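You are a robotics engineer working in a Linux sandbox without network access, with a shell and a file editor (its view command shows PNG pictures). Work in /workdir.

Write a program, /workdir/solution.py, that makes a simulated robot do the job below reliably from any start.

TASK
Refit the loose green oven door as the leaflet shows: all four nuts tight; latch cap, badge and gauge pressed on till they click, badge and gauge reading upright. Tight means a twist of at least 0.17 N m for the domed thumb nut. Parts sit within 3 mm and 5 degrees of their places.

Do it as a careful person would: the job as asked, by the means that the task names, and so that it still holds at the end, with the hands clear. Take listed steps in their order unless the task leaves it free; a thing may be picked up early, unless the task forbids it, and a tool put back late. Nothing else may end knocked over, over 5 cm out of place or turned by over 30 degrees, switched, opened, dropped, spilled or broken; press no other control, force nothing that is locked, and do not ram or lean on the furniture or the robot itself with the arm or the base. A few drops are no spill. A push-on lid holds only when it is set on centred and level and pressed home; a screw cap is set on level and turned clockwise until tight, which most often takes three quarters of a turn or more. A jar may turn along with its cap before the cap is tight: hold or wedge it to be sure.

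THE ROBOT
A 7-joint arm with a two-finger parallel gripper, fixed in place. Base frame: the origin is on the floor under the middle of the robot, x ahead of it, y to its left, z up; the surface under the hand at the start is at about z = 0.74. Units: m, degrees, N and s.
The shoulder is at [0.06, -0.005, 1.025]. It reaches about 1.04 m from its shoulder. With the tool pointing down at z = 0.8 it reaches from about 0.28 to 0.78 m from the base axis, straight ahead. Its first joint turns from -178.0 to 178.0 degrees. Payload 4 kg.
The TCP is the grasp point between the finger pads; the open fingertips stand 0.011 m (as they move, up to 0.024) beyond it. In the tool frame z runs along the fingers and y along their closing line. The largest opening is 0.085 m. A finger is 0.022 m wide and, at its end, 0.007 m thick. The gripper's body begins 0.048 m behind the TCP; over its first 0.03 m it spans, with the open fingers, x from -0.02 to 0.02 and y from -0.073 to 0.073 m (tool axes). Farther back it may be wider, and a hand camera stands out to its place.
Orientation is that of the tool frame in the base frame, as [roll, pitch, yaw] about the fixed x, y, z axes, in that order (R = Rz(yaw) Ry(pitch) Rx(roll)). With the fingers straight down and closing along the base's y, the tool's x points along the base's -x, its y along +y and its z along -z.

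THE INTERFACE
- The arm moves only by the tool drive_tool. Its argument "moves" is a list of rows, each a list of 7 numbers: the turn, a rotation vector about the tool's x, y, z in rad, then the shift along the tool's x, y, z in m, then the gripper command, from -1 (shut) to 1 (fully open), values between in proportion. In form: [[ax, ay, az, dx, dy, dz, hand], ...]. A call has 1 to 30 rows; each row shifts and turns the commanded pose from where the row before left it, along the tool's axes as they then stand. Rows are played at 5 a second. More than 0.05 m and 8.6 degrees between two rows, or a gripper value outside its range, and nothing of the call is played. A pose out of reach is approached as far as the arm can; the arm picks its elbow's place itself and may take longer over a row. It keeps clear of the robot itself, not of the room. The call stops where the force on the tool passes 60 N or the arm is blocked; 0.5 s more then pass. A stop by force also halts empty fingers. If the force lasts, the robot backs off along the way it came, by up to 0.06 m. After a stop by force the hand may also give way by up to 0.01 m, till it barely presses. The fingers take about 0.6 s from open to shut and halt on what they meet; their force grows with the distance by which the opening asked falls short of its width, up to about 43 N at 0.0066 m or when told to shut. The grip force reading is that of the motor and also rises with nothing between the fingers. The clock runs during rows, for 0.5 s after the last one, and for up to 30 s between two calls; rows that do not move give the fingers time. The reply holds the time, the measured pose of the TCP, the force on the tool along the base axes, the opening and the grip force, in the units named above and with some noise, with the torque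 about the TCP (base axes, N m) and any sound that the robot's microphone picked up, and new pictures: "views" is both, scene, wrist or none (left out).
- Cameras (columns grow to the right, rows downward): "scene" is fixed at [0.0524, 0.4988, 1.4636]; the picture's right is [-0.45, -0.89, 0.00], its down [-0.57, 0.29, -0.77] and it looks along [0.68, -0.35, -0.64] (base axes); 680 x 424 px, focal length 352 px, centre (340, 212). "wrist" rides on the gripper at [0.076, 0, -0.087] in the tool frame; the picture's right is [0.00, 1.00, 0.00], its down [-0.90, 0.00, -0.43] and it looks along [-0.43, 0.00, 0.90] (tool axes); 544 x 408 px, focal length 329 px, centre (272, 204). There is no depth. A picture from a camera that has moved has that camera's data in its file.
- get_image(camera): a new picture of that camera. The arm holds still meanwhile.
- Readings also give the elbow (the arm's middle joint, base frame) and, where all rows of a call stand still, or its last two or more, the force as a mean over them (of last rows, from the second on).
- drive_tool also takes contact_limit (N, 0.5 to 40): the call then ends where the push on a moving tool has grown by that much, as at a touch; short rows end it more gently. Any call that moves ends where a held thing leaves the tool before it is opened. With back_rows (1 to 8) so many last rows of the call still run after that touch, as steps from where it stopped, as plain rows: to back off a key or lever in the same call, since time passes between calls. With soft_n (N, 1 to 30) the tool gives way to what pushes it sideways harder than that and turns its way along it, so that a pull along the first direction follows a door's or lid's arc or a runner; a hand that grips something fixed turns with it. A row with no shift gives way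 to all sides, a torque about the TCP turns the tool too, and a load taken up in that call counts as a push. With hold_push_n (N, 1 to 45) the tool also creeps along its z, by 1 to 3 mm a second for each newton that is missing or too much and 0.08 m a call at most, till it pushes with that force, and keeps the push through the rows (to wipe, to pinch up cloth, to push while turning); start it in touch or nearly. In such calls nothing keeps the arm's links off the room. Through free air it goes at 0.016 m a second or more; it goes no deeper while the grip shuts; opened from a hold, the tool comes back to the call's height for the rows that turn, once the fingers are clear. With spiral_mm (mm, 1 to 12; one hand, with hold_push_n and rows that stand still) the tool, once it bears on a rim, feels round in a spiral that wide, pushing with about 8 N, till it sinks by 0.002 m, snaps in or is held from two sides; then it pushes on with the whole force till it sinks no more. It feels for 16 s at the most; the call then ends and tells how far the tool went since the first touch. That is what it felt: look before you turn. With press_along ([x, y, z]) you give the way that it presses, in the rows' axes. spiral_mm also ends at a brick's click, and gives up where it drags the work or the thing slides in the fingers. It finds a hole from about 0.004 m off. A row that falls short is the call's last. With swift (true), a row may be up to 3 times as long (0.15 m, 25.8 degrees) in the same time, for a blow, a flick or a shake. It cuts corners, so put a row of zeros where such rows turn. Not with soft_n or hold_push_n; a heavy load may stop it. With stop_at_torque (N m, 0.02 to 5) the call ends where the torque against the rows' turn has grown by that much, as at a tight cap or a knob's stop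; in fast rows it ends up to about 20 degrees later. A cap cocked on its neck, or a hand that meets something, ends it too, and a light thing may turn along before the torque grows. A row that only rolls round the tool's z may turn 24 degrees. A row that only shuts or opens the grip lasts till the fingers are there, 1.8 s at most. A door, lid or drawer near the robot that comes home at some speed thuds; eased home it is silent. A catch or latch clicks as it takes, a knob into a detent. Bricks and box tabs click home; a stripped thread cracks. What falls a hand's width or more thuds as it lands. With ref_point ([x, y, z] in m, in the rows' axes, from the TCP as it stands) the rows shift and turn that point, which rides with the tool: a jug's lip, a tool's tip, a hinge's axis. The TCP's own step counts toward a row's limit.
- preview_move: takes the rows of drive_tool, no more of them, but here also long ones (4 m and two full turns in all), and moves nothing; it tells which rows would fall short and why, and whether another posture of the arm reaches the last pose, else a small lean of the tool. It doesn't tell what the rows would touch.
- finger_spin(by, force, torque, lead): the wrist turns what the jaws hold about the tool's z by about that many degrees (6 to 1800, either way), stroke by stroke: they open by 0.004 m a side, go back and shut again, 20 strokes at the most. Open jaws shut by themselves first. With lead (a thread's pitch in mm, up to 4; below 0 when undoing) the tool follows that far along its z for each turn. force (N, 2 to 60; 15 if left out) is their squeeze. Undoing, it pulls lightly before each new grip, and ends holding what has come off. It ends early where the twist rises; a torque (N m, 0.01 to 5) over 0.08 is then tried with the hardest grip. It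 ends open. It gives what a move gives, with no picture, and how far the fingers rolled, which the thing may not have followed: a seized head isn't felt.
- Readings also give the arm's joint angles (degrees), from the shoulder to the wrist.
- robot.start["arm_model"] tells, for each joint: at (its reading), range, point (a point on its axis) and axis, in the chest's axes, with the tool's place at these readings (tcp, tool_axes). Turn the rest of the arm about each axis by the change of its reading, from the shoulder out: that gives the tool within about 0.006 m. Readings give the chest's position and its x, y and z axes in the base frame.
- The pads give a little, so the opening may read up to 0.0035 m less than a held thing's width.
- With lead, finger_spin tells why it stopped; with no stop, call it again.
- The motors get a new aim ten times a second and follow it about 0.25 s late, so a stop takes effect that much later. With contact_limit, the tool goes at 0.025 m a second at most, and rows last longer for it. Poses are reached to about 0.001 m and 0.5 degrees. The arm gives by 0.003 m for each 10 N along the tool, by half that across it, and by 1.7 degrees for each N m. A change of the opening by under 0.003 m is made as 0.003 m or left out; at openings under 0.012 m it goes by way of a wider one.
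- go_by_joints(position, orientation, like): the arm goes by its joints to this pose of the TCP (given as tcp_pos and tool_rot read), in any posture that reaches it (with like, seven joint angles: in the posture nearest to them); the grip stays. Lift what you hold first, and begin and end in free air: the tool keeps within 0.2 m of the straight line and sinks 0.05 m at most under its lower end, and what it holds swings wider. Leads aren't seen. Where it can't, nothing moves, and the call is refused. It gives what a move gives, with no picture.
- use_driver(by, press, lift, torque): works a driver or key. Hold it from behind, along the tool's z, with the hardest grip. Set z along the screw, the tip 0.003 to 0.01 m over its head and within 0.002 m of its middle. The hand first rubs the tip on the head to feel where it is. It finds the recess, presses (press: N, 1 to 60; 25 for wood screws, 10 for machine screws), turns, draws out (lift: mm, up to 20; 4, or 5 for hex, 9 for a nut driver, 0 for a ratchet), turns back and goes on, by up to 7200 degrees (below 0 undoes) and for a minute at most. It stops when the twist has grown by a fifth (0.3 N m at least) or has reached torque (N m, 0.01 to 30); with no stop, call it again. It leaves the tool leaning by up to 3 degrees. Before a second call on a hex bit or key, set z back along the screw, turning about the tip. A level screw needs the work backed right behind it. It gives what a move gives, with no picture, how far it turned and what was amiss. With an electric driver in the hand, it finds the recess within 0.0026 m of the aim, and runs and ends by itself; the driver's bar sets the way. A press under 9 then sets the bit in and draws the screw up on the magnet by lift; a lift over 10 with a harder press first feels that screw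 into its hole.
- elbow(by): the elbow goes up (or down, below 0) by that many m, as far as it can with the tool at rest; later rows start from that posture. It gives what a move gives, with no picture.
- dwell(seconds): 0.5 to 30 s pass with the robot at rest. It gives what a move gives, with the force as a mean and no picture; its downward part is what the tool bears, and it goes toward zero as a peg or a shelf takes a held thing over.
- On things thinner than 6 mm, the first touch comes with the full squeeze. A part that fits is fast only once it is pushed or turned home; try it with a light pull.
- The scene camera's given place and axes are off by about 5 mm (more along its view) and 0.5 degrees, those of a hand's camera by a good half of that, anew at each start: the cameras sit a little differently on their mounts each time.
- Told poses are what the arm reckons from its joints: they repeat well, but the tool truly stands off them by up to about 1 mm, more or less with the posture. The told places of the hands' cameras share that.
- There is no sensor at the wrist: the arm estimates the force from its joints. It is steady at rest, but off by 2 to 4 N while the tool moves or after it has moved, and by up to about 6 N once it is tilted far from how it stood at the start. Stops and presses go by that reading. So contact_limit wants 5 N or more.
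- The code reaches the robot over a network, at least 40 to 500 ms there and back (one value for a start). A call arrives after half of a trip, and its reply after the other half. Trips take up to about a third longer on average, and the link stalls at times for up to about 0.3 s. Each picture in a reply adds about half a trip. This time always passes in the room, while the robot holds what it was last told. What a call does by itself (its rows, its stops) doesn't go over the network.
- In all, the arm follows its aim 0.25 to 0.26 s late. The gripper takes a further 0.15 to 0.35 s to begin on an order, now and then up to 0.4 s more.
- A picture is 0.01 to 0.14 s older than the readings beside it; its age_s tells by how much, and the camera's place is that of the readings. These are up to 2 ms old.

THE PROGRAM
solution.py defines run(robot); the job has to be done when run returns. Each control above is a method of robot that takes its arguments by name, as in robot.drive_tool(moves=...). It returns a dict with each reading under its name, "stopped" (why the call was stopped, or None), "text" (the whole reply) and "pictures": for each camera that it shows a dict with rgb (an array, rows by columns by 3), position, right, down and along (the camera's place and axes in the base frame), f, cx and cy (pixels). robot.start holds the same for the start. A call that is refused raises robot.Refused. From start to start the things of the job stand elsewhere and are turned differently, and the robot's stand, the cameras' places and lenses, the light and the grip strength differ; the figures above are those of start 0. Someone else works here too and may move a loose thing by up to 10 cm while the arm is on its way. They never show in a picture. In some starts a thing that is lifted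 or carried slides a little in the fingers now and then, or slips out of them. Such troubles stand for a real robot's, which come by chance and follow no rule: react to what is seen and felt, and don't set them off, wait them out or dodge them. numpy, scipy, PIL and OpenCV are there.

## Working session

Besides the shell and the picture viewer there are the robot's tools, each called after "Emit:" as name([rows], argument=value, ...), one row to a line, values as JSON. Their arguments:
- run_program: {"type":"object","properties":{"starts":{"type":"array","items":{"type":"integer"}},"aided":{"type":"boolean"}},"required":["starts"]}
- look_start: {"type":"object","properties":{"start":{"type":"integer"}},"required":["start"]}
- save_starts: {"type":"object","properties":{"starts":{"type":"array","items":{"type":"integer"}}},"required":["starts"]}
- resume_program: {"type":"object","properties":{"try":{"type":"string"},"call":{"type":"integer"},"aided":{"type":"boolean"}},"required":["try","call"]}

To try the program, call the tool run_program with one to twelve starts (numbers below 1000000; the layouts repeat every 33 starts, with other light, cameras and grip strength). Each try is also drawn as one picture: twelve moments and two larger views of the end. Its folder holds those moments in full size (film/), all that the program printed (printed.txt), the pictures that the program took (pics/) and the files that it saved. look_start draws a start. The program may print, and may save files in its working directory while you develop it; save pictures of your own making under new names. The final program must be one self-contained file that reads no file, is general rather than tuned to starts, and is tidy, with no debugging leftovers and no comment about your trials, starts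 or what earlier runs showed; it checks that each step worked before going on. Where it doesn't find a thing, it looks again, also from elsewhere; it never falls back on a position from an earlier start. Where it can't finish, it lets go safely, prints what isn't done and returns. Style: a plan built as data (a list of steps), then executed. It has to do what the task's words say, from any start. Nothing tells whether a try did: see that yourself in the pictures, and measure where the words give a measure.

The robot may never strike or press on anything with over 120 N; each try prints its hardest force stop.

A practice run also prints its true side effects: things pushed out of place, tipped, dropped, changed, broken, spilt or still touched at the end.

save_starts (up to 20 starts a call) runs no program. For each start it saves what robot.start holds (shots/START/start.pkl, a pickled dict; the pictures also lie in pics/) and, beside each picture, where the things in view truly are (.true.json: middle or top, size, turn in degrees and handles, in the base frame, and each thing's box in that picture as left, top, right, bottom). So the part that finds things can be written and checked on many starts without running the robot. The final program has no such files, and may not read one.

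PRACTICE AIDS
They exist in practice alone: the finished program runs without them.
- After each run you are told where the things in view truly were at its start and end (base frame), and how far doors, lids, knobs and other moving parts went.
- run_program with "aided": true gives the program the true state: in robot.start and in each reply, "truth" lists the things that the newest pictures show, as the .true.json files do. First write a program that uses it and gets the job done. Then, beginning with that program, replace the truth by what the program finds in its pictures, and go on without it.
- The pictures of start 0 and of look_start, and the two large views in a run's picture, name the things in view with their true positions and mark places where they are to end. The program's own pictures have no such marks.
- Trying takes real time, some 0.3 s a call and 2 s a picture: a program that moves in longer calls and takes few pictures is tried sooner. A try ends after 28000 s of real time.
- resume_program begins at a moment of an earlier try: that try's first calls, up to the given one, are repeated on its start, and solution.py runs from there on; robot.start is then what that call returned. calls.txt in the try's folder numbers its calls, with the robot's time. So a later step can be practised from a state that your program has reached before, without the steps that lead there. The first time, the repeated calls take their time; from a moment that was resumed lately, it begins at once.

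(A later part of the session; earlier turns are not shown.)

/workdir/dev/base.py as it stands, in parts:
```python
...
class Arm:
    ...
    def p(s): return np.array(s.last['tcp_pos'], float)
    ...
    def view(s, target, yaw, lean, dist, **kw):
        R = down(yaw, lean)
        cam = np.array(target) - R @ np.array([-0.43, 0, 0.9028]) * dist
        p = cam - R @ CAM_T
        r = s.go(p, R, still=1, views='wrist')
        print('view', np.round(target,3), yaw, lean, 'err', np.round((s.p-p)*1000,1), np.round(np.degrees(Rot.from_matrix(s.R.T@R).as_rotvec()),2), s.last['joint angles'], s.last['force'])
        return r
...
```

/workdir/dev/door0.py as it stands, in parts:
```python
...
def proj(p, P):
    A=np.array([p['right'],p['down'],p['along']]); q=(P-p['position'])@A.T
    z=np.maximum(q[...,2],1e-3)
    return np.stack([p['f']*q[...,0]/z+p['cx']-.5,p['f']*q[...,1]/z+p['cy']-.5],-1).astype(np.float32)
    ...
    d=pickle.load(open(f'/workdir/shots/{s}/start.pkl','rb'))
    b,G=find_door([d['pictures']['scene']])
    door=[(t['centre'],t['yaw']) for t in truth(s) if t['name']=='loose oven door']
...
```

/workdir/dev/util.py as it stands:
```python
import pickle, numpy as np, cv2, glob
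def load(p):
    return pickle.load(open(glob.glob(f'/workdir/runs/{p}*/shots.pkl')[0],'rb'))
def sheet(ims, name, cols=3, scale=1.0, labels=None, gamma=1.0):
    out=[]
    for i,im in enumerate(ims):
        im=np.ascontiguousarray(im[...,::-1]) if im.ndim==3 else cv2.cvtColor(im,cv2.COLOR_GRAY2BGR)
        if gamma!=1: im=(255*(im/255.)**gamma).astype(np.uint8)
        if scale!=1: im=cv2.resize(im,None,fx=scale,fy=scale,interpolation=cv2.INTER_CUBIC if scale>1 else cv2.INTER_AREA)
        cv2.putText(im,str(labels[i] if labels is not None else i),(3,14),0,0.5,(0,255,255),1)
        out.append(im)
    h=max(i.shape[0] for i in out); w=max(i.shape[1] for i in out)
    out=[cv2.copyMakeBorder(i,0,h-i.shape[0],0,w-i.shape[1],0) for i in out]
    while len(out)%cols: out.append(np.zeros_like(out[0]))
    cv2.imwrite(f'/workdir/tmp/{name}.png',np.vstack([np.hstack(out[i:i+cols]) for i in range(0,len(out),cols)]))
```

View /workdir/tmp/a.png

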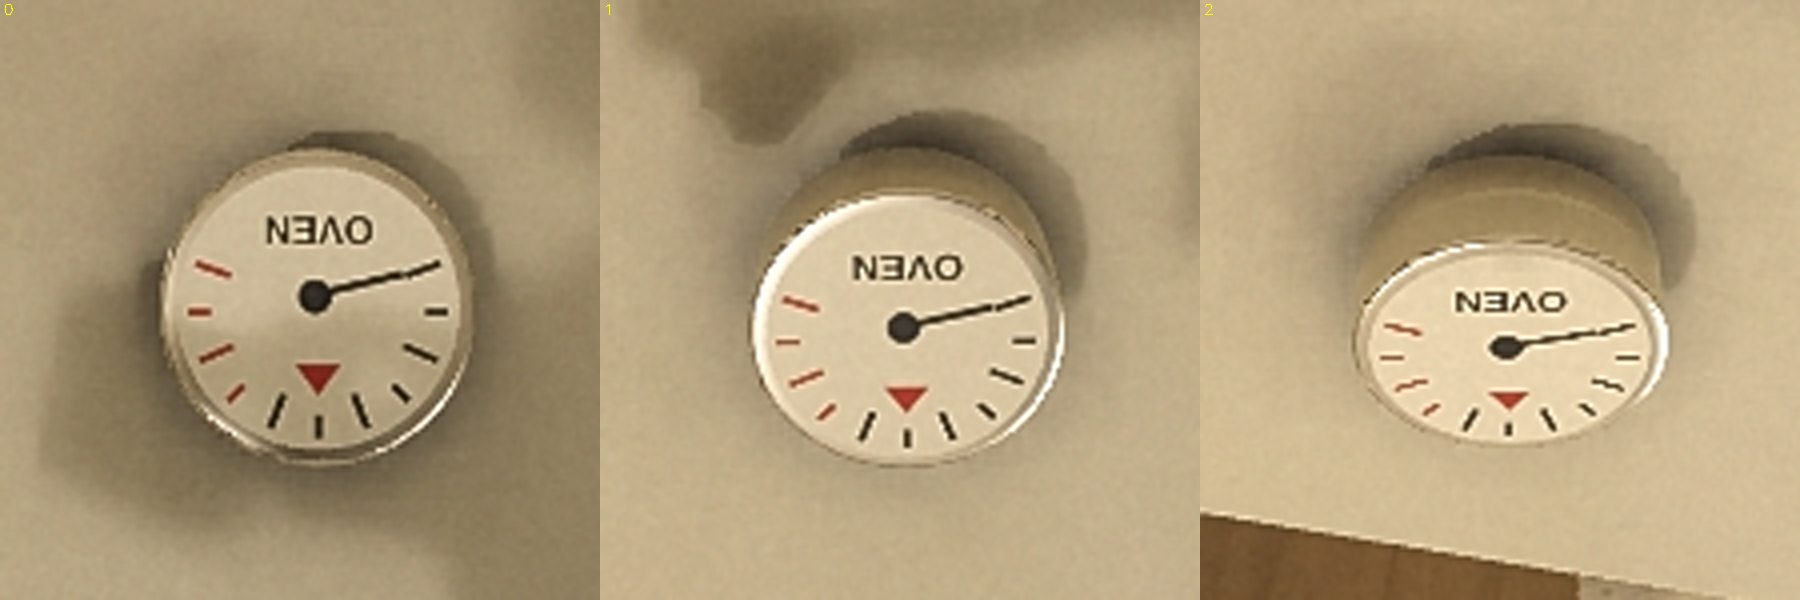

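```bash
cd /workdir/dev; python3 - <<'E'
from util import *
S=load('005')
def rect(p,z,cell=0.0003):
    us=np.arange(-0.21,0.21,cell); vs=np.arange(0.15,-0.15,-cell)
    U,V=np.meshgrid(us,vs); P=np.dstack([0.475+V,0.07-U,np.full_like(U,z)])
    A=np.array([p['right'],p['down'],p['along']]); q=(P-p['position'])@A.T
    uv=np.stack([p['f']*q[...,0]/q[...,2]+p['cx']-.5,p['f']*q[...,1]/q[...,2]+p['cy']-.5],-1).astype(np.float32)
    return cv2.remap(p['rgb'],uv,None,cv2.INTER_CUBIC).astype(float)
im=np.mean([rect(S[i]['pictures']['wrist'],0.775) for i in (0,1,2)],0)
im=np.clip(im*1.6,0,255).astype(np.uint8)
for u in np.arange(-.2,.21,.02):
    x=int((u+.21)/.0003); cv2.line(im,(x,0),(x,1000),(90,90,160),1); cv2.putText(im,'%d'%round(u*1000),(x+2,30),0,.45,(255,0,0))
for v in np.arange(-.14,.15,.02):
    y=int((.15-v)/.0003); cv2.line(im,(0,y),(1400,y),(90,90,160),1); cv2.putText(im,'%d'%round(v*1000),(2,y-2),0,.45,(255,0,0))
cv2.imwrite('../tmp/a.png',im[...,::-1])
S=load('006')
c=[(29,1368-1088,190),(29,1530-1088,200),(30,140,160),(30,290,185),(31,825-544,185),(31,640-544,255),(33,310,190),(34,735-544,165),(34,823-544,185),(33,217,235)]
sheet([S[i]['pictures']['wrist']['rgb'][y-50:y+50,x-45:x+45] for i,x,y in c],'b',5,4,gamma=0.8)
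E
```

```text
(no output)
```

View /workdir/tmp/a.png

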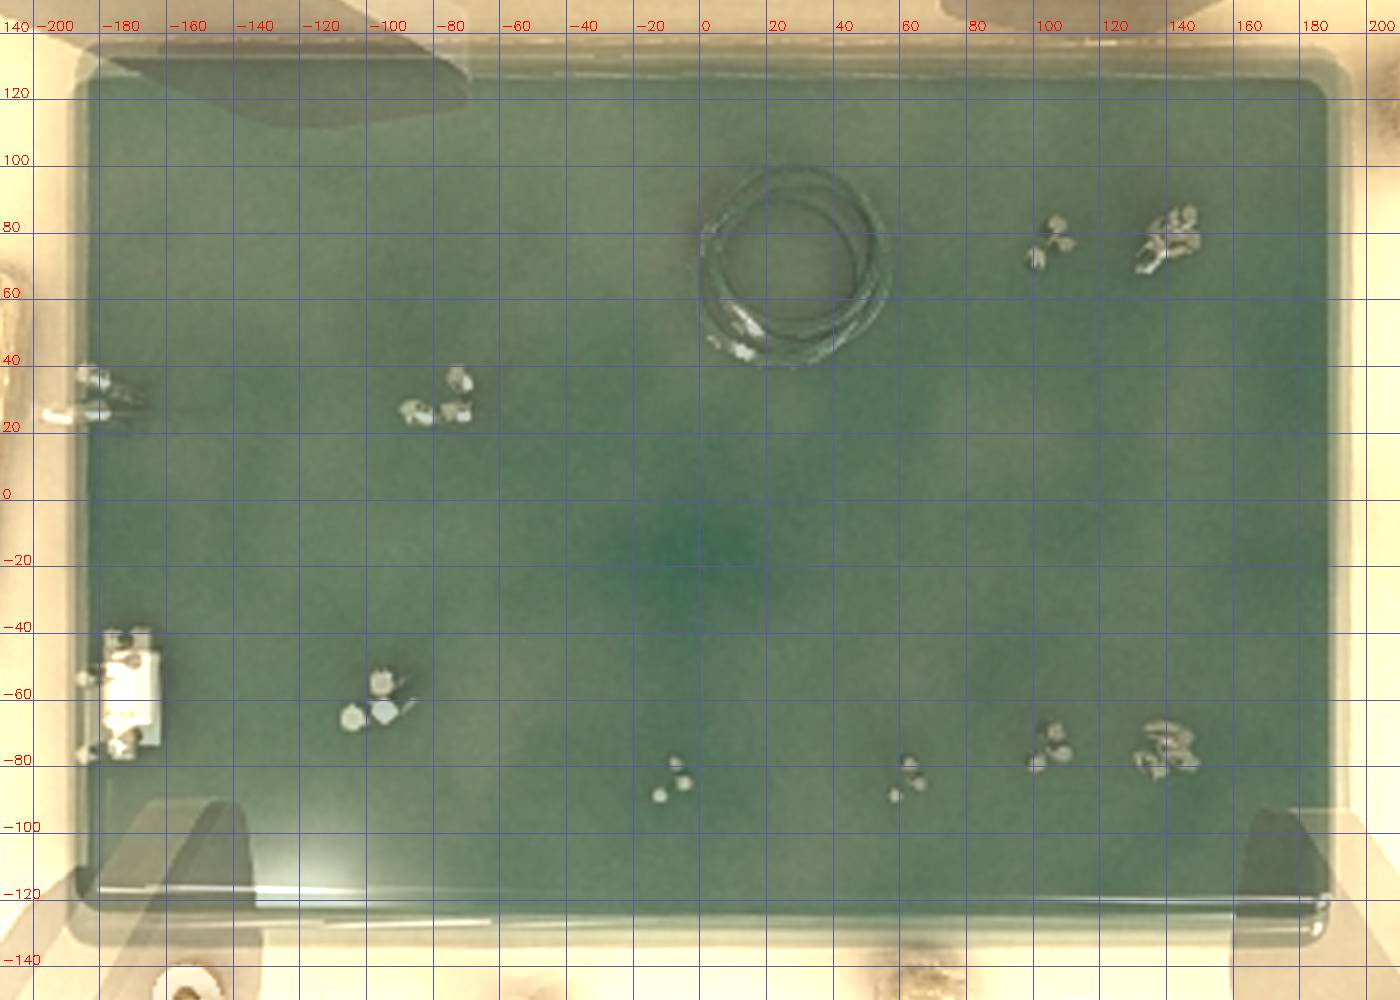

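View /workdir/tmp/b.png

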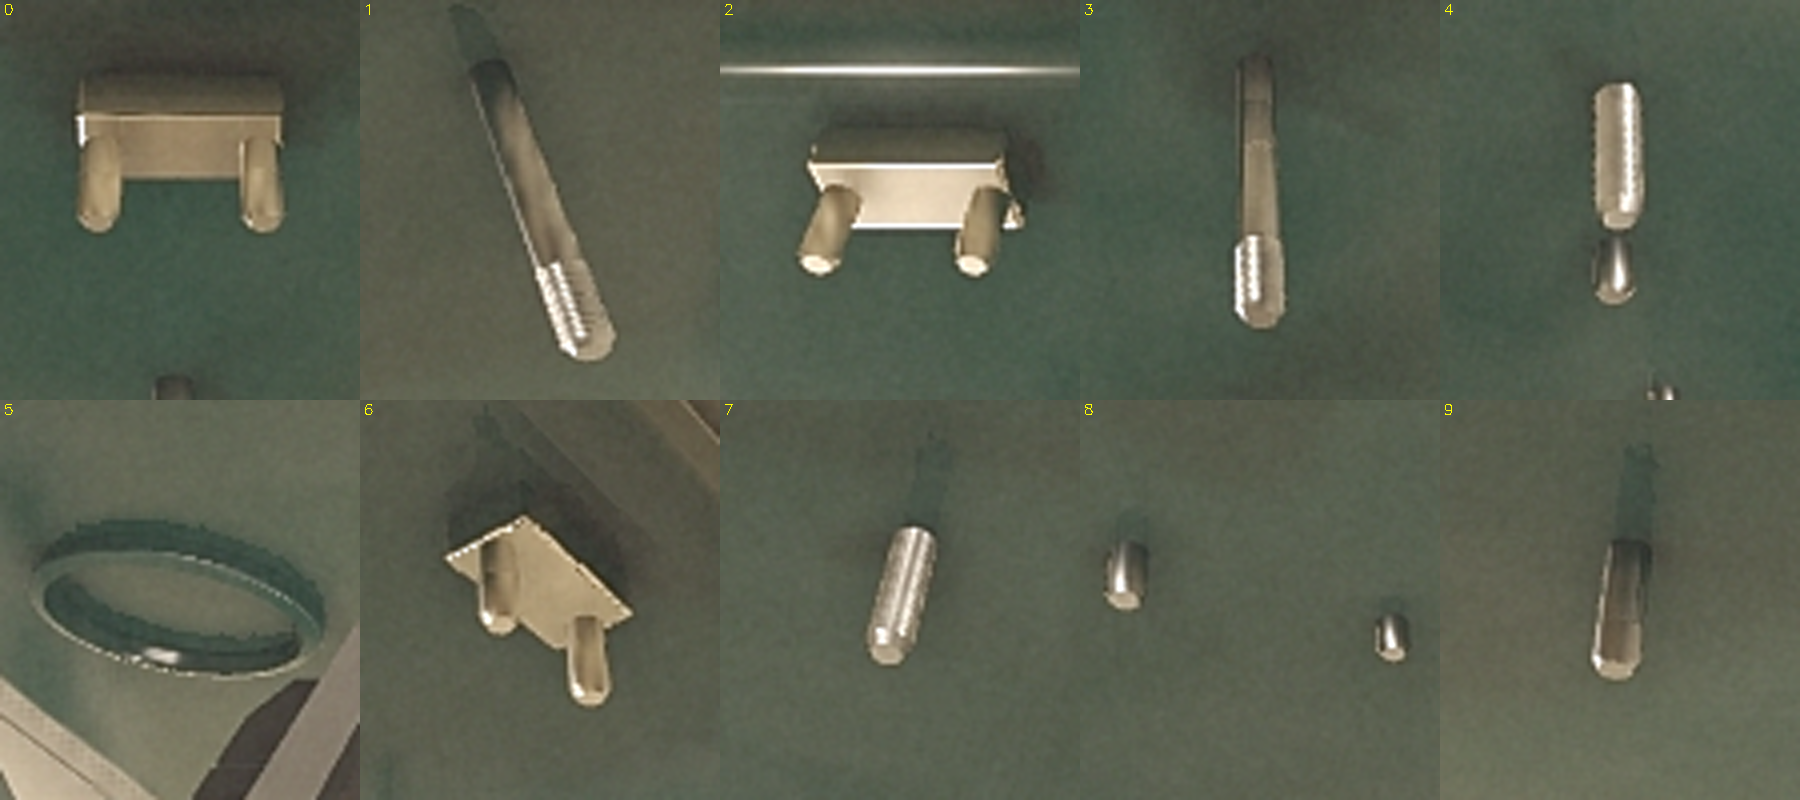

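```bash
cd /workdir/dev; cat > core.py <<'E'
import numpy as np, cv2
from scipy.spatial import ConvexHull
from scipy.spatial.transform import Rotation as Rot
MM = 1e-3

def pose(p=(0, 0, 0), yaw=0.0):
    T = np.eye(4); c, s = np.cos(np.radians(yaw)), np.sin(np.radians(yaw))
    T[:2, :2] = [[c, -s], [s, c]]; T[:3, 3] = p
    return T
def nudge(d):
    T = np.eye(4); T[:3, :3] = Rot.from_rotvec(d[3:]).as_matrix(); T[:3, 3] = d[:3]
    return T
def apply(T, P):
    return np.asarray(P, float) @ T[:3, :3].T + T[:3, 3]
inv = np.linalg.inv

def circle(r, z, x=0, y=0, n=32):
    a = np.arange(n) * 2 * np.pi / n
    return np.c_[x + r * np.cos(a), y + r * np.sin(a), np.full(n, z)]
def turned(profile, x=0, y=0, n=32):
    return np.vstack([circle(r, z, x, y, n) for r, z in profile])
def oblong(x0, x1, width, z, r0, r1=None, inset=0, y=0):
    r1 = r0 if r1 is None else r1
    h = width / 2
    out = []
    for k, (cx, cy, r) in enumerate([(x1 - r1, h - r1, r1), (x0 + r0, h - r0, r0), (x0 + r0, r0 - h, r0), (x1 - r1, r1 - h, r1)]):
        a = (k + np.linspace(0, 1, 6)) * np.pi / 2; q = max(r - inset, 0.05)
        out.append(np.c_[cx + q * np.cos(a), y + cy + q * np.sin(a), np.full(6, z)])
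    return np.vstack(out)
def slab(x0, x1, width, z0, z1, r0, r1=None, fillet=0.5, y=0):
    a = np.linspace(0, np.pi / 2, 4)
    return np.vstack([oblong(x0, x1, width, z, r0, r1, fillet * (1 - np.cos(b)), y)
                      for b in a for z in (z0 + fillet * (1 - np.sin(b)), z1 - fillet * (1 - np.sin(b)))])

class Model:
    def __init__(self, lumps, rims=(), holes=()):
        groups = [*lumps, *rims, *holes]
        self.V = np.vstack(groups) * MM
        ends = np.cumsum([0] + [len(g) for g in groups])
        self.idx = [np.arange(a, b) for a, b in zip(ends, ends[1:])]
        self.nl, self.nr = len(lumps), len(rims)
        self._planes = None
    @property
    def planes(self):
        if self._planes is None:
            self._planes = [np.unique(ConvexHull(self.V[i]).equations.round(7), axis=0) for i in self.idx[:self.nl]]
        return self._planes
    def hides(self, eye, P, skin=0.4 * MM):
        out = np.zeros(len(P), bool)
        for E in self.planes:
            a = E[:, :3] @ eye + E[:, 3] + skin
            b = P @ E[:, :3].T + E[:, 3] + skin
            with np.errstate(all='ignore'):
                t = a / (a - b)
            enter = np.where((a > 0) & (b <= 0), t, 0).max(1)
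            leave = np.where((a <= 0) & (b > 0), t, 1).min(1)
            out |= (enter < leave) & ~((a > 0) & (b > 0)).any(1)
        return out
    def edges(self, view, T, gap=2.0):
        """samples: ia, ib, t, group"""
        uv, z = view.project(apply(T, self.V))
        out = []
        for g, i in enumerate(self.idx):
            if z[i].min() < 0.02: 
                if g >= self.nl or z[i].max() < 0.05: continue
                i = i[z[i] > 0.02]
                if len(i) < 3: continue
            if g < self.nl:
                i = i[cv2.convexHull(uv[i].astype(np.float32), clockwise=True, returnPoints=False)[:, 0]]
            j = np.roll(i, -1)
            L = np.linalg.norm(uv[j] - uv[i], axis=1); c = np.r_[0, np.cumsum(L)]
            s = np.arange(gap / 2, min(c[-1], 6000), gap); k = np.searchsorted(c, s, 'right') - 1
            t = (s - c[k]) / L[k]
            t = t * z[i[k]] / (t * z[i[k]] + (1 - t) * z[j[k]])
            out.append(np.c_[i[k], j[k], t, np.full(len(k), g)])
        S = np.vstack(out) if out else np.zeros((0, 4))
        ia, ib, t, g = S[:, 0].astype(int), S[:, 1].astype(int), S[:, 2:3], S[:, 3].astype(int)
        P = self.V[ia] * (1 - t) + self.V[ib] * t
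        q, _ = view.project(apply(T, P))
        ok = view.sees(q)
        ok[ok] = ~self.hides(apply(inv(T), view.T[:3, 3]), P[ok])
        d = uv[ib] - uv[ia]; d /= np.linalg.norm(d, axis=1, keepdims=True)
        n = np.c_[-d[:, 1], d[:, 0]]
        return dict(P=P[ok], uv=q[ok], n=n[ok], g=g[ok], ia=ia[ok], ib=ib[ok], t=t[ok])

class View:
    def __init__(self, pic, mount=np.eye(4), width=0.085):
        self.rgb = pic['rgb']; self.f = pic['f']; self.c = np.array([pic['cx'], pic['cy']]) - 0.5
        self.told = np.eye(4); A = np.array([pic['right'], pic['down'], pic['along']], float).T
        self.told[:3, :3] = Rot.from_matrix(A).as_matrix(); self.told[:3, 3] = pic['position']
        self.mount = mount
        im = cv2.GaussianBlur(self.rgb.astype(np.float32), (0, 0), 0.7)
        self.gx = cv2.Scharr(im, -1, 1, 0) / 32; self.gy = cv2.Scharr(im, -1, 0, 1) / 32
        self.free = np.ones(self.rgb.shape[:2], np.uint8)
        self.free[:3] = self.free[-3:] = self.free[:, :3] = self.free[:, -3:] = 0
        for s in (1, -1):
            poly = np.array([(175, 252), (130, 252), (0, 350), (0, 408), (125, 408), (178, 305)])
            cv2.fillPoly(self.free, [np.c_[272 + s * (poly[:, 0] - 272), poly[:, 1]]], 0)
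    @property
    def T(self): return self.told @ self.mount
    def project(self, P):
        q = apply(inv(self.T), P)
        return self.f * q[..., :2] / np.maximum(q[..., 2:], 1e-3) + self.c, q[..., 2]
    def sees(self, uv):
        h, w = self.free.shape
        return self.free[np.clip(uv[..., 1].round(), 0, h - 1).astype(int), np.clip(uv[..., 0].round(), 0, w - 1).astype(int)] > 0
    def peaks(self, uv, n, reach, sign=None):
        o = np.arange(-reach - 0.5, reach + 0.6, 0.5)
        at = (uv[:, None] + o[None, :, None] * n[:, None]).astype(np.float32)
        gx, gy = (cv2.remap(g, at, None, cv2.INTER_CUBIC) for g in (self.gx, self.gy))
        nx, ny = n[:, 0, None, None], n[:, 1, None, None]
        across = gx * nx + gy * ny
        a = np.sqrt((across ** 2).mean(2)); b = np.sqrt(((gy * nx - gx * ny) ** 2).mean(2))
        if sign is not None:
            a = np.where(across.sum(2) * sign[:, None] < 0, 0, a)
        l, m, r = a[:, :-2], a[:, 1:-1], a[:, 2:]
        top = (m > l) & (m >= r)
        off = o[1:-1] + 0.25 * (r - l) / np.where(top, 2 * m - l - r, 1) * top
        s = top * m / (2.0 + 0.5 * m + 0.5 * a.max(1, keepdims=True)) * (m ** 2 / (m ** 2 + b[:, 1:-1] ** 2 + 1e-6)) ** 2
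        return off, s
E
cat > ba.py <<'E'
from core import *
from util import *
import sys
def ba(views, build, prm, free, T0, mount, sched, prior={}, weight=None, fit_mount=True, gap=2.0, dark=()):
    """prm: dict of shape parameters (mm), with X, Y, YAW for the pose"""
    prm=dict(prm); mount=np.array(mount,float)
    def world(prm):
        M=build(prm); return M, T0@pose([prm['X']*MM,prm['Y']*MM,prm.get('Z',0)*MM],prm['YAW'])
    for reach,sig in sched:
        M,T=world(prm); W=apply(T,M.V)
        dW=[]
        for k in free:
            M2,T2=world({**prm,k:prm[k]+0.01}); dW.append((apply(T2,M2.V)-W)/0.01)
        J=[];O=[];S=[];info=[]
        for vi,v in enumerate(views):
            v.mount=nudge(mount); e=M.edges(v,T,gap)
            if not len(e['P']): continue
            sign=np.where(e['g']>=M.nl+M.nr,1,0)
            for g in dark: sign[e['g']==g]=1
            off,s=v.peaks(e['uv'],e['n'],reach,sign)
            if weight is not None: s=s*weight(e['g'])[:,None]
            P=apply(T,e['P']); cols=[]
            for d in dW:
                dP=d[e['ia']]*(1-e['t'])+d[e['ib']]*e['t']
                cols.append(((v.project(P+dP*0.01)[0]-e['uv'])*e['n']).sum(1)/0.01)
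            for k in range(6):
                v.mount=nudge(mount+np.eye(6)[k]*1e-5); cols.append(((v.project(P)[0]-e['uv'])*e['n']).sum(1)/1e-5*MM*fit_mount)
            v.mount=nudge(mount)
            J.append(np.array(cols).T);O.append(off);S.append(s);info.append(np.c_[np.full(len(P),vi),e['g']])
        J=np.vstack(J);O=np.vstack(O);S=np.vstack(S);info=np.vstack(info)
        x=np.zeros(J.shape[1]); lam=np.r_[[prior.get(k,0.05) for k in free],[0.05]*6]
        for it in range(15):
            a=S*np.exp(-(O-(J@x)[:,None])**2/2/sig**2); w=a.sum(1)+1e-9; tg=(a*O).sum(1)/w
            x=np.linalg.solve((J.T*w)@J+np.diag(lam),(J.T*w)@tg)
        for k,d in zip(free,x): prm[k]+=d
        mount+=x[-6:]*MM
        print(reach,sig,'score %.3f rms %.3f'%(a.max(1).mean(),np.sqrt((w*(tg-J@x)**2).sum()/w.sum())),'mount',np.round(mount*1000,2))
    for v in views: v.mount=nudge(mount)
    return prm,mount,world(prm),(info,w,tg-J@x)
def overlay(v,M,T,box=None,scale=3,pad=15,gamma=0.85):
    e=M.edges(v,T,2.5)
    if box is None:
        if not len(e['uv']): return np.zeros((10,10,3),np.uint8)
        box=np.r_[e['uv'].min(0)-pad,e['uv'].max(0)+pad]
    x0,y0,x1,y1=np.clip(np.array(box).astype(int),0,[543,407,544,408])
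    im=cv2.resize((255*(v.rgb[y0:y1,x0:x1]/255.)**gamma).astype(np.uint8),None,fx=scale,fy=scale,interpolation=cv2.INTER_CUBIC)
    for q in ((e['uv']-[x0,y0]+.5)*scale-.5): cv2.circle(im,(int(q[0]*16),int(q[1]*16)),10,(255,0,255),-1,cv2.LINE_AA,4)
    return im
E
cat > fitdoor.py <<'E'
from ba import *
V=[View(s['pictures']['wrist']) for s in load('005')]+[View(s['pictures']['wrist']) for s in load('006')[29:35]]
pins=dict(s1=(135,75,3,55),s2=(135,-75,3,55),p1=(103,75,2.5,44),p2=(103,-75,2.5,44),b1=(-8,-85,2,41),b2=(62,-85,2,41),pv=(-92,-58,3.5,59),h1=(-168,28,3,80),h2=(-74,28,3,80),k1=(-167,-46,2.5,55),k2=(-167,-70,2.5,55))
prm=dict(X=0,Y=0,YAW=0,L=386,Wd=266,H=35,R=10,F=6,rx=27,ry=70,ri=23,ro=26.5,rh=39,kx=-167,ky=-58,kl=14,kw=29,kh=43,ch=0.8)
for k,(x,y,r,h) in pins.items(): prm.update({k+'x':x,k+'y':y,k+'r':r,k+'h':h})
def build(p):
    lumps=[slab(-p['L']/2,p['L']/2,p['Wd'],0,p['H'],p['R'],fillet=p['F'])]
    lumps.append(slab(p['kx']-p['kl']/2,p['kx']+p['kl']/2,p['kw'],p['H'],p['kh'],0.5,y=p['ky']))
    rims=[circle(p['ri'],p['rh'],p['rx'],p['ry']),circle(p['ro'],p['rh'],p['rx'],p['ry']),oblong(p['kx']-p['kl']/2,p['kx']+p['kl']/2,p['kw'],p['kh'],0.5,y=p['ky'])]
    for k in pins:
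        r,h=p[k+'r'],p[k+'h']; z0=p['kh'] if k[0]=='k' else p['H']
        lumps.append(turned([(r,z0),(r,h-p['ch']),(r-p['ch'],h)],p[k+'x'],p[k+'y'],16))
    return Model(lumps,rims)
T0=pose([0.475,0.07,0.74],-90)
if __name__=='__main__':
    prm,m,_,_=ba(V,build,prm,['X','Y','YAW'],T0,np.zeros(6),[(14,7),(10,4),(6,2.5)],weight=lambda g:(g==0)*1.0,dark=[0],gap=4)
    free=[k for k in prm if k[-1] in 'xy']+['X','Y','YAW','L','Wd']
    prm,m,_,_=ba(V,build,prm,free,T0,m,[(8,4),(6,3),(5,2)],weight=lambda g:np.where(g==0,0.3,1),dark=[0])
    prm,m,(M,T),(info,w,r)=ba(V,build,prm,[k for k in prm],T0,m,[(4,1.5),(3,1.0),(3,0.8),(3,0.7),(3,.7)],weight=lambda g:np.where(g==0,0.3,1),dark=[0],prior={k:5 for k in prm})
    print({k:round(float(v),2) for k,v in prm.items()})
    pickle.dump((prm,m),open('door8.pkl','wb'))
    sheet([overlay(V[i],M,T,[0,0,544,408],1.7) for i in (0,5,15,17,31,33)],'a',2)
E
time python3 fitdoor.py
```

```text
14 7 score 0.417 rms 1.365 mount [-2.3   0.44 -0.99 -1.04 -6.08 -2.69]
10 4 score 0.408 rms 1.006 mount [-2.55  0.46 -1.64 -1.04 -7.   -1.51]
6 2.5 score 0.390 rms 0.836 mount [-2.56  0.39 -1.91 -1.02 -6.58 -2.86]
8 4 score 0.409 rms 1.378 mount [-2.64  0.66 -3.38  0.6  -5.85 -3.24]
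6 3 score 0.426 rms 1.065 mount [-2.61  0.38 -3.82  0.55 -6.11 -3.6 ]
5 2 score 0.398 rms 0.848 mount [-2.67 -0.19 -3.63 -1.03 -6.05 -3.5 ]
4 1.5 score 0.413 rms 0.573 mount [-2.74 -1.63 -1.14 -1.7  -5.84 -3.77]
3 1.0 score 0.382 rms 0.481 mount [-2.8  -1.78 -0.73 -1.3  -5.55 -3.68]
3 0.8 score 0.355 rms 0.447 mount [-2.82 -1.81 -0.64 -1.14 -5.42 -3.7 ]
3 0.7 score 0.336 rms 0.426 mount [-2.84 -1.83 -0.56 -1.06 -5.32 -3.71]
3 0.7 score 0.336 rms 0.425 mount [-2.84 -1.84 -0.54 -1.04 -5.33 -3.73]
{'X': -0.01, 'Y': 1.12, 'YAW': 0.03, 'L': 389.63, 'Wd': 268.99, 'H': 32.2, 'R': 10.11, 'F': 10.14, 'rx': 25.05, 'ry': 70.0, 'ri': 23.88, 'ro': 27.17, 'rh': 36.94, 'kx': -173.0, 'ky': -60.19, 'kl': 13.76, 'kw': 27.47, 'kh': 40.06, 'ch': 2.18, 's1x': 135.5, 's1y': 74.84, 's1r': 2.93, 's1h': 54.23, 's2x': 135.51, 's2y': -75.18, 's2r': 2.92, 's2h': 54.19, 'p1x': 102.09, 'p1y': 75.36, 'p1r': 2.62, 'p1h': 42.88, 'p2x': 102.1, 'p2y': -75.01, 'p2r': 2.91, 'p2h': 42.19, 'b1x': -10.25, 'b1y': -85.02, 'b1r': 2.41, 'b1h': 39.31, 'b2x': 60.26, 'b2y': -85.29, 'b2r': 1.97, 'b2h': 39.6, 'pvx': -95.16, 'pvy': -59.87, 'pvr': 3.65, 'pvh': 57.79, 'h1x': -172.48, 'h1y': 24.96, 'h1r': 2.49, 'h1h': 80.33, 'h2x': -72.52, 'h2y': 25.15, 'h2r': 2.61, 'h2h': 80.44, 'k1x': -167.98, 'k1y': -48.3, 'k1r': 2.05, 'k1h': 55.53, 'k2x': -173.12, 'k2y': -71.1, 'k2r': 2.42, 'k2h': 54.82}
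real	0m7.273s
user	0m9.360s
sys	0m0.466s
```

View /workdir/tmp/a.png

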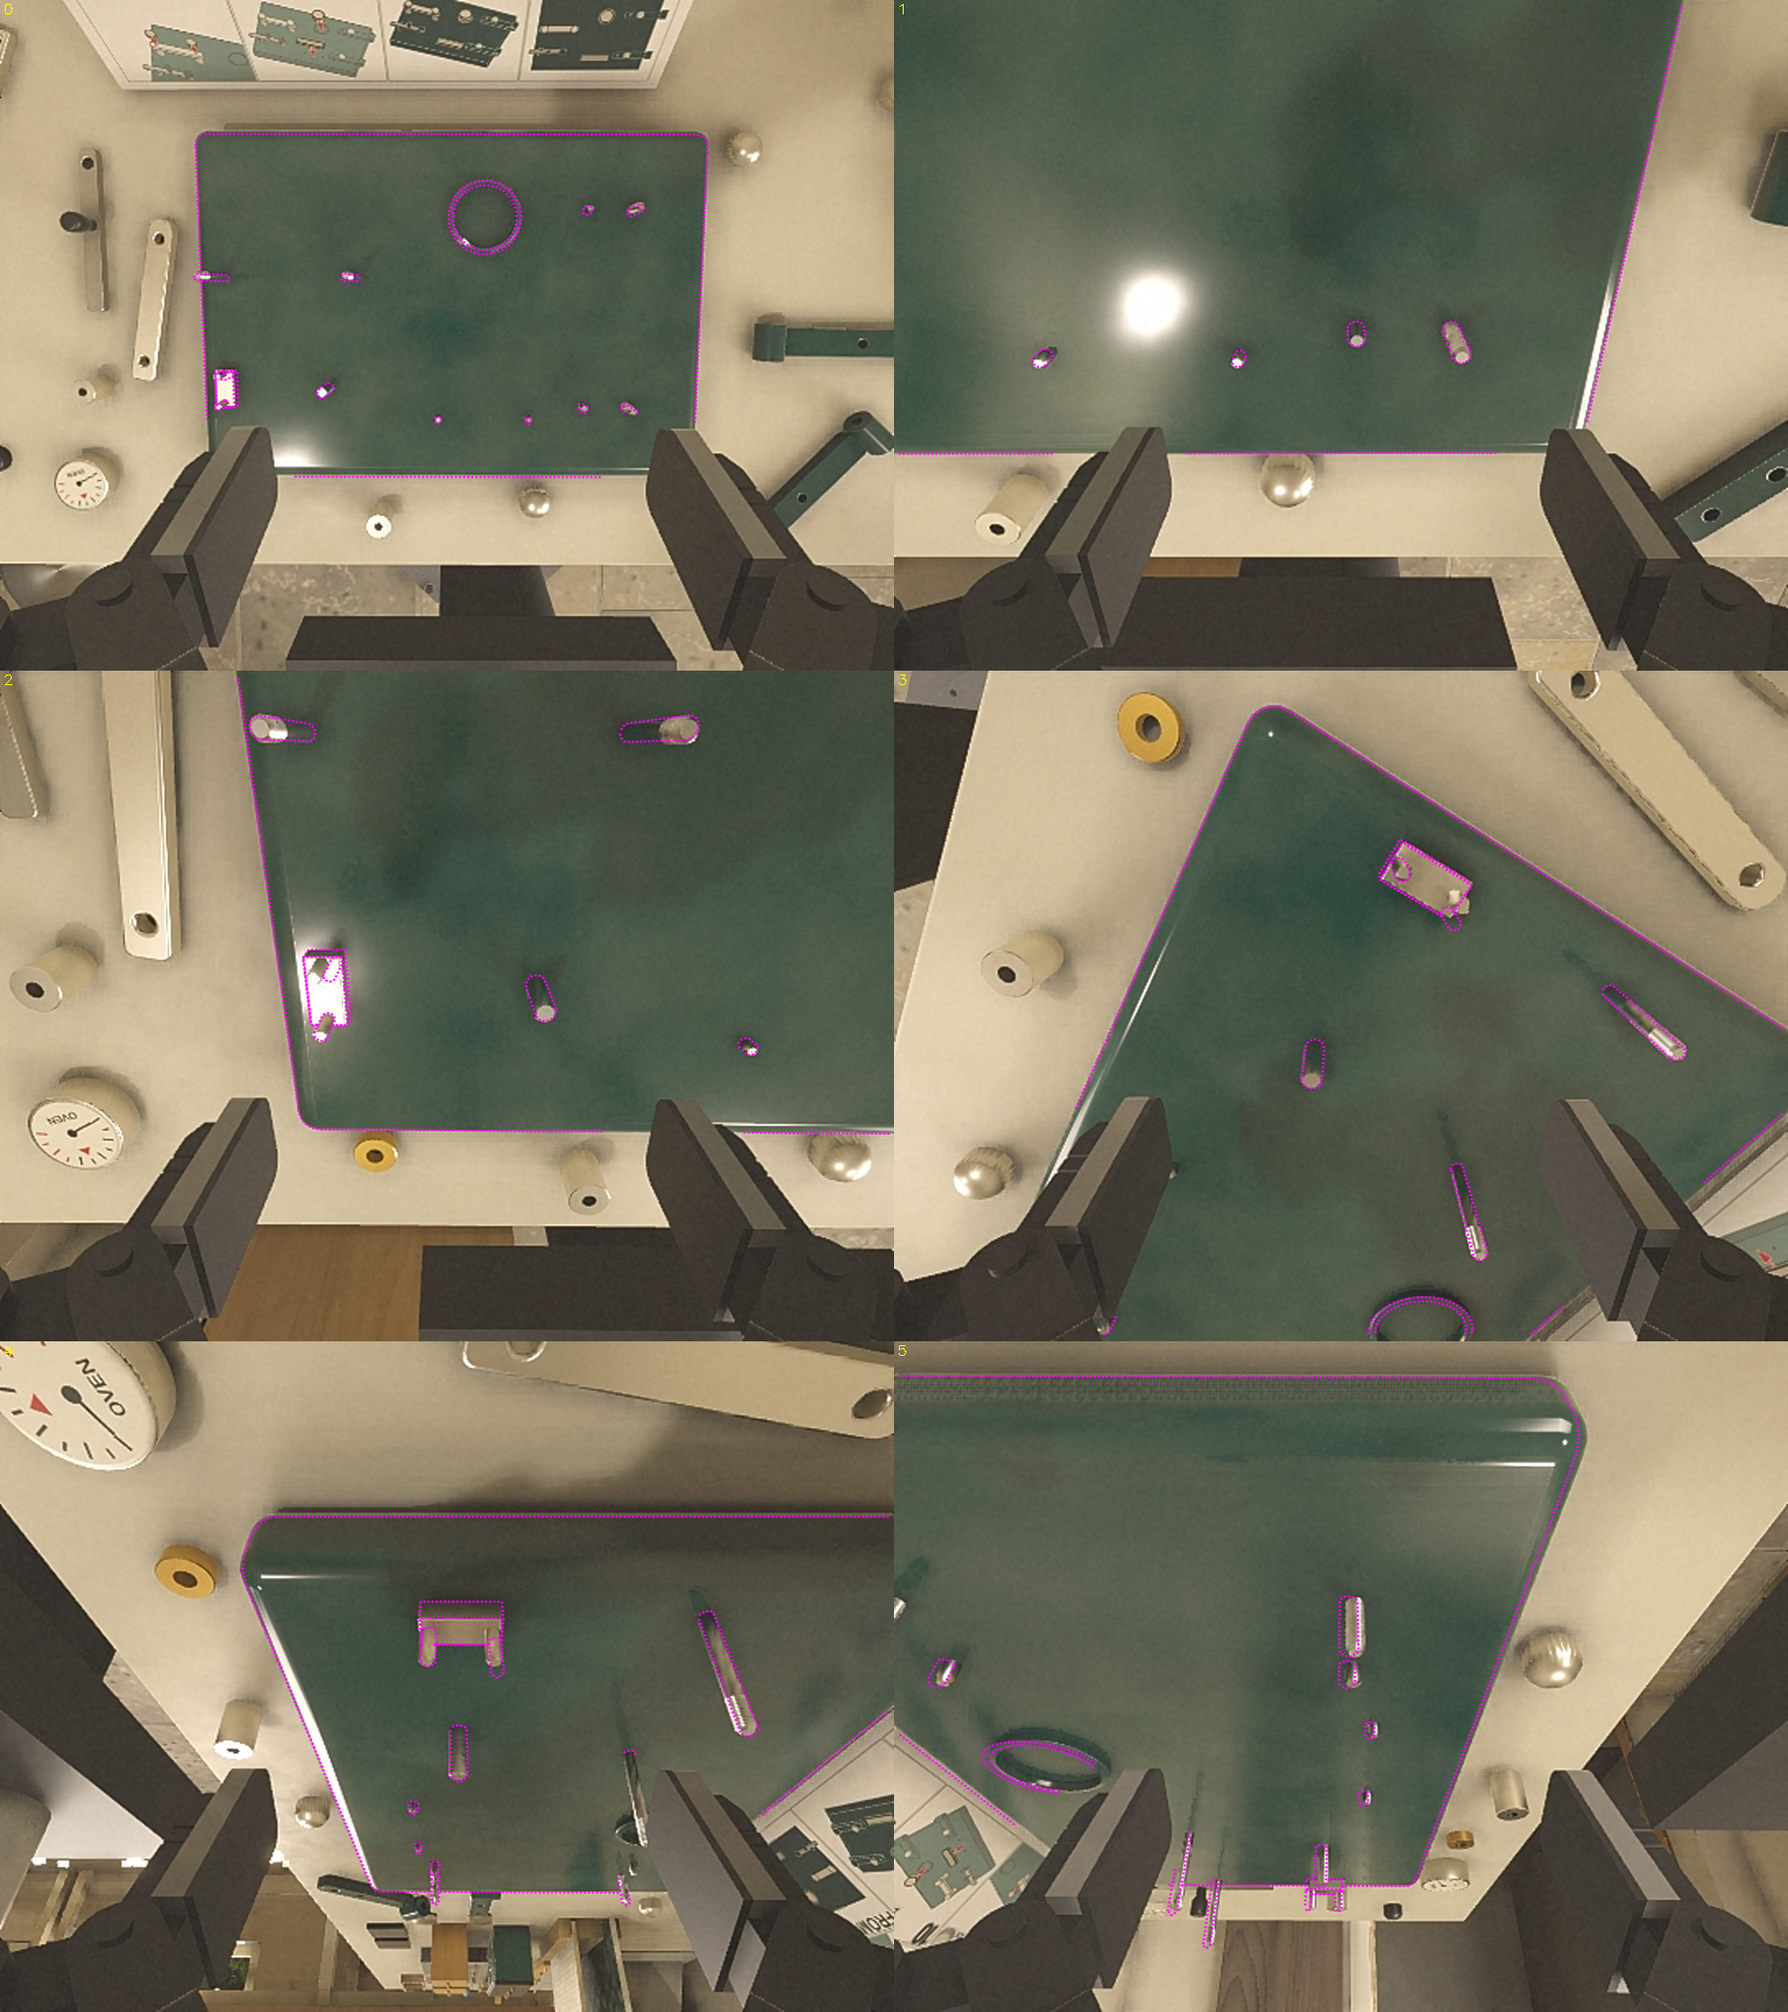

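```bash
cd /workdir/dev; cat >> ba.py <<'E'

def ba2(views, build, prm, free, T0, mount, sched, prior={}, weight=None, gap=2.0, dark=(), vt=3.0, vr=1.0, mp=0.05, fit_f=False, quiet=False):
    """as ba, with a small pose correction per view (in the camera frame, mm and mrad)"""
    prm=dict(prm); mount=np.array(mount,float); nv=len(views); own=np.array([getattr(v,'own',np.zeros(6)) for v in views])
    def world(prm):
        M=build(prm); return M, T0@pose([prm['X']*MM,prm['Y']*MM,prm.get('Z',0)*MM],prm['YAW'])
    for reach,sig in sched:
        M,T=world(prm); W=apply(T,M.V); dW=[]
        for k in free:
            M2,T2=world({**prm,k:prm[k]+0.01}); dW.append((apply(T2,M2.V)-W)/0.01)
        nf=len(free); N=nf+8+6*nv; blocks=[]
        for vi,v in enumerate(views):
            m=mount+own[vi]; v.mount=nudge(m); e=M.edges(v,T,gap)
            if not len(e['P']): continue
            sign=np.where(e['g']>=M.nl+M.nr,1,0)
            for g in dark: sign[e['g']==g]=1
            off,s=v.peaks(e['uv'],e['n'],reach,sign)
            if weight is not None: s=s*weight(e['g'])[:,None]
            P=apply(T,e['P']); cols=[]; mc=[]
            for d in dW:
                dP=d[e['ia']]*(1-e['t'])+d[e['ib']]*e['t']
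                cols.append(((v.project(P+dP*0.01)[0]-e['uv'])*e['n']).sum(1)/0.01)
            for k in range(6):
                v.mount=nudge(m+np.eye(6)[k]*1e-5); mc.append(((v.project(P)[0]-e['uv'])*e['n']).sum(1)/1e-5*MM)
            v.mount=nudge(m)
            q=e['uv']-v.c; lens=[(q*e['n']).sum(1)*1e-3*fit_f,(q*e['n']).sum(1)*(q**2).sum(1)/v.f**2*1e-3*fit_f]
            blocks.append((np.r_[0:nf+8,nf+8+6*vi:nf+14+6*vi],np.array(cols+mc+lens+mc).T,off,s,e['g']))
        lam=np.r_[[prior.get(k,0.05) for k in free],[mp]*6,[.01,.01],np.tile([vt]*3+[vr]*3,nv)]
        x=np.zeros(N); x0=np.r_[np.zeros(nf+8),own.ravel()/MM]
        for it in range(15):
            H=np.diag(lam); b=-lam*x0; sc=[];ee=0;ww=0
            for ix,J,O,S,g in blocks:
                d=J@x[ix]; a=S*np.exp(-(O-d[:,None])**2/2/sig**2); w=a.sum(1)+1e-9; tg=(a*O).sum(1)/w
                H[np.ix_(ix,ix)]+=(J.T*w)@J; b[ix]+=(J.T*w)@tg; sc.append(a.max(1)); ee+=(w*(tg-d)**2).sum(); ww+=w.sum()
            x=np.linalg.solve(H,b)
        for k,d in zip(free,x): prm[k]+=d
        mount+=x[nf:nf+6]*MM; own+=x[nf+8:].reshape(-1,6)*MM
        if not quiet: print(reach,sig,'score %.3f rms %.3f'%(np.concatenate(sc).mean(),np.sqrt(ee/ww)),'mount',np.round(mount*1000,2),'lens',x[nf+6:nf+8].round(2))
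    for v,o in zip(views,own): v.mount=nudge(mount+o); v.own=o
    return prm,mount,world(prm),np.concatenate(sc).mean()
E
cat > fitdoor2.py <<'E'
from fitdoor import *
prm,m=pickle.load(open('door8.pkl','rb'))
prm.update(k1x=-173,k1y=-49,k2x=-173,k2y=-71,k1r=2.5,H=34,F=8,ch=1,th=13,tr=3,kh=41,rh=39,ri=23,ro=26.5,Z=0)
def build(p):
    lumps=[slab(-p['L']/2,p['L']/2,p['Wd'],0,p['H'],p['R'],fillet=p['F'])]
    lumps.append(slab(p['kx']-p['kl']/2,p['kx']+p['kl']/2,p['kw'],p['H'],p['kh'],0.5,y=p['ky']))
    rims=[circle(p['ri'],p['rh'],p['rx'],p['ry']),circle(p['ro'],p['rh'],p['rx'],p['ry']),oblong(p['kx']-p['kl']/2,p['kx']+p['kl']/2,p['kw'],p['kh'],0.5,y=p['ky'])]
    for k in pins:
        r,h=p[k+'r'],p[k+'h']; z0=p['kh'] if k[0]=='k' else p['H']
        if k[0]=='h':
            lumps.append(turned([(r,z0),(r,h-p['th'])],p[k+'x'],p[k+'y'],16)); z0=h-p['th']; r=p['tr']
        lumps.append(turned([(r,z0),(r,h-p['ch']),(r-p['ch'],h)],p[k+'x'],p[k+'y'],16))
    return Model(lumps,rims)
wt=lambda g:np.where(g==0,0.3,1)
prm,m,(M,T),_=ba2(V,build,prm,[k for k in prm if k not in('Z','R','F')],T0,m,[(5,2),(4,1.5),(3,1.0),(3,0.8),(3,0.7),(3,.6),(3,.6)],weight=wt,dark=[0],prior={k:5 for k in prm})
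prm,m,(M,T),_=ba2(V,build,prm,[k for k in prm if k not in('Z',)],T0,m,[(3,.6)]*3,weight=wt,dark=[0],prior={k:2 for k in prm})
print({k:round(float(v),2) for k,v in prm.items()})
for i,v in enumerate(V): print(i,(v.T[:3,3]-(v.told@nudge(m))[:3,3]).round(4)*1000,(v.own[3:]*1000).round(1))
pickle.dump((prm,m),open('door8b.pkl','wb'))
ba2(V,build,prm,[k for k in prm if k not in('Z',)],T0,m,[(3,.6)],weight=wt,dark=[0],prior={k:2 for k in prm},fit_f=True)
c=[(31,1368-1088,190),(31,1530-1088,200),(32,140,160),(32,290,185),(33,825-544,185),(33,640-544,255),(35,310,190),(36,735-544,165),(36,823-544,185),(35,217,235)]
sheet([overlay(V[i],M,T,[x-45,y-50,x+45,y+50],4) for i,x,y in c],'b',5)
E
python3 fitdoor2.py
```

```text
5 2 score 0.451 rms 0.583 mount [-2.93 -2.18 -0.77 -3.05 -5.05 -4.46] lens [0. 0.]
4 1.5 score 0.443 rms 0.470 mount [-2.95 -2.38 -0.14 -2.81 -5.06 -4.32] lens [0. 0.]
3 1.0 score 0.419 rms 0.386 mount [-2.97 -2.38  0.21 -2.14 -5.03 -3.74] lens [0. 0.]
3 0.8 score 0.398 rms 0.363 mount [-2.97 -2.4   0.39 -1.92 -5.01 -3.55] lens [0. 0.]
3 0.7 score 0.384 rms 0.348 mount [-2.97 -2.41  0.51 -1.73 -5.01 -3.48] lens [0. 0.]
3 0.6 score 0.366 rms 0.329 mount [-2.98 -2.39  0.59 -1.53 -4.96 -3.39] lens [0. 0.]
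3 0.6 score 0.366 rms 0.329 mount [-2.98 -2.4   0.64 -1.5  -4.98 -3.4 ] lens [0. 0.]
3 0.6 score 0.372 rms 0.323 mount [-2.99 -1.93 -0.2  -1.34 -4.91 -3.5 ] lens [0. 0.]
3 0.6 score 0.374 rms 0.320 mount [-2.98 -1.73 -0.65 -1.3  -4.94 -3.61] lens [0. 0.]
3 0.6 score 0.375 rms 0.319 mount [-2.98 -1.7  -0.78 -1.36 -4.96 -3.63] lens [0. 0.]
{'X': 0.0, 'Y': 0.96, 'YAW': 0.05, 'L': 389.23, 'Wd': 268.78, 'H': 32.97, 'R': 10.06, 'F': 10.49, 'rx': 25.06, 'ry': 69.91, 'ri': 23.89, 'ro': 27.16, 'rh': 37.37, 'kx': -172.94, 'ky': -60.03, 'kl': 13.81, 'kw': 27.72, 'kh': 40.5, 'ch': 1.15, 's1x': 135.4, 's1y': 74.84, 's1r': 3.0, 's1h': 53.67, 's2x': 135.27, 's2y': -75.16, 's2r': 2.98, 's2h': 53.61, 'p1x': 102.03, 'p1y': 74.92, 'p1r': 2.91, 'p1h': 41.88, 'p2x': 101.93, 'p2y': -74.96, 'p2r': 2.99, 'p2h': 41.66, 'b1x': -10.15, 'b1y': -84.84, 'b1r': 2.5, 'b1h': 38.83, 'b2x': 60.09, 'b2y': -85.14, 'b2r': 1.74, 'b2h': 39.68, 'pvx': -95.25, 'pvy': -59.72, 'pvr': 3.63, 'pvh': 57.48, 'h1x': -172.12, 'h1y': 24.93, 'h1r': 2.8, 'h1h': 79.0, 'h2x': -72.08, 'h2y': 24.87, 'h2r': 2.76, 'h2h': 78.93, 'k1x': -173.05, 'k1y': -49.15, 'k1r': 2.54, 'k1h': 54.26, 'k2x': -173.08, 'k2y': -70.92, 'k2r': 2.48, 'k2h': 54.29, 'th': 11.45, 'tr': 3.03, 'Z': 0.0}
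0 [-0.8  0.3 -0.1] [-1.1 -0.  -0.2]
1 [-0.3  0.9  0.3] [ 1.1 -0.3 -1.2]
2 [-0.6 -0.2  0.3] [0.8 0.5 0.7]
3 [-0.7  0.1 -0.6] [0.7 0.5 0.8]
4 [-0.   0.1  0.3] [ 0.5  0.1 -0.7]
5 [-0.   0.   0.1] [-0.1 -0.3 -0.3]
6 [-0.1  0.3 -0.3] [-0.1 -0.6  0.5]
7 [-0.   0.1 -0.3] [ 0.8  0.  -0.2]
8 [ 0.1  0.1 -0.1] [ 0.3  0.7 -0. ]
9 [-0.1 -0.2 -0.2] [-0.3  0.1  0.4]
10 [-0.1 -0.1  0.4] [-0.3  0.2 -0.3]
11 [-0.   0.1 -0. ] [-0.5  0.2 -0.7]
12 [ 0.2 -0.6 -0.4] [ 0.  -0.5 -0.2]
13 [ 0.1 -0.1 -0.4] [-0.1  0.5  0.3]
14 [ 0.1 -0.3  0.3] [0.4 0.6 0.1]
15 [ 0.1 -0.2  0. ] [-0.7  0.8  0.4]
16 [-0.1 -0.1  0.1] [-0.   0.1 -0.3]
17 [ 0.1 -0.5 -0.2] [ 0.  -0.  -0.9]
18 [-0.1  0.1  0.1] [0.6 0.3 0.5]
19 [-0.2  0.1  0.1] [0.5 0.8 0.5]
20 [-0.1 -0.2 -0.2] [-0.9  0.7  0.7]
21 [-0.3  0.2 -0.1] [-0.5 -1.6  1.8]
22 [-0.   0.1 -0.1] [ 0.6 -1.7 -0.4]
23 [-0.   0.   0.2] [-0.   0.1 -0.2]
24 [-0.3 -0.2  0.4] [-0.2  0.4  0.1]
25 [ 0.  -0.2  0.3] [-0.1 -0.3 -0.6]
26 [-0.1  0.2 -0.1] [ 0.1 -0.2 -0.6]
27 [-0.2  0.3 -0. ] [ 0.1 -0.   0.7]
28 [ 0.1 -0.   0.2] [0.4 0.3 0.2]
29 [-0.1 -0.1  0.2] [ 0.5 -0.6 -0.3]
30 [-0.2  0.1 -0.1] [ 0.6 -0.1 -0.8]
31 [ 0.4 -0.  -0. ] [-1.2  0.6  0. ]
32 [0.3 0.4 0.1] [-1.1 -0.3 -0.1]
33 [1.5 0.1 0. ] [-0.8 -1.  -0.7]
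34 [ 0.2 -0.6  0.6] [-0.2  0.6  0.1]
35 [0.7 0.3 0.2] [-0.8 -0.9 -0.4]
36 [ 0.6 -0.5 -0.8] [0.7 0.3 1.3]
3 0.6 score 0.376 rms 0.317 mount [-2.95 -1.65 -0.23 -1.03 -5.1  -3.66] lens [-2.28 -2.59]
```

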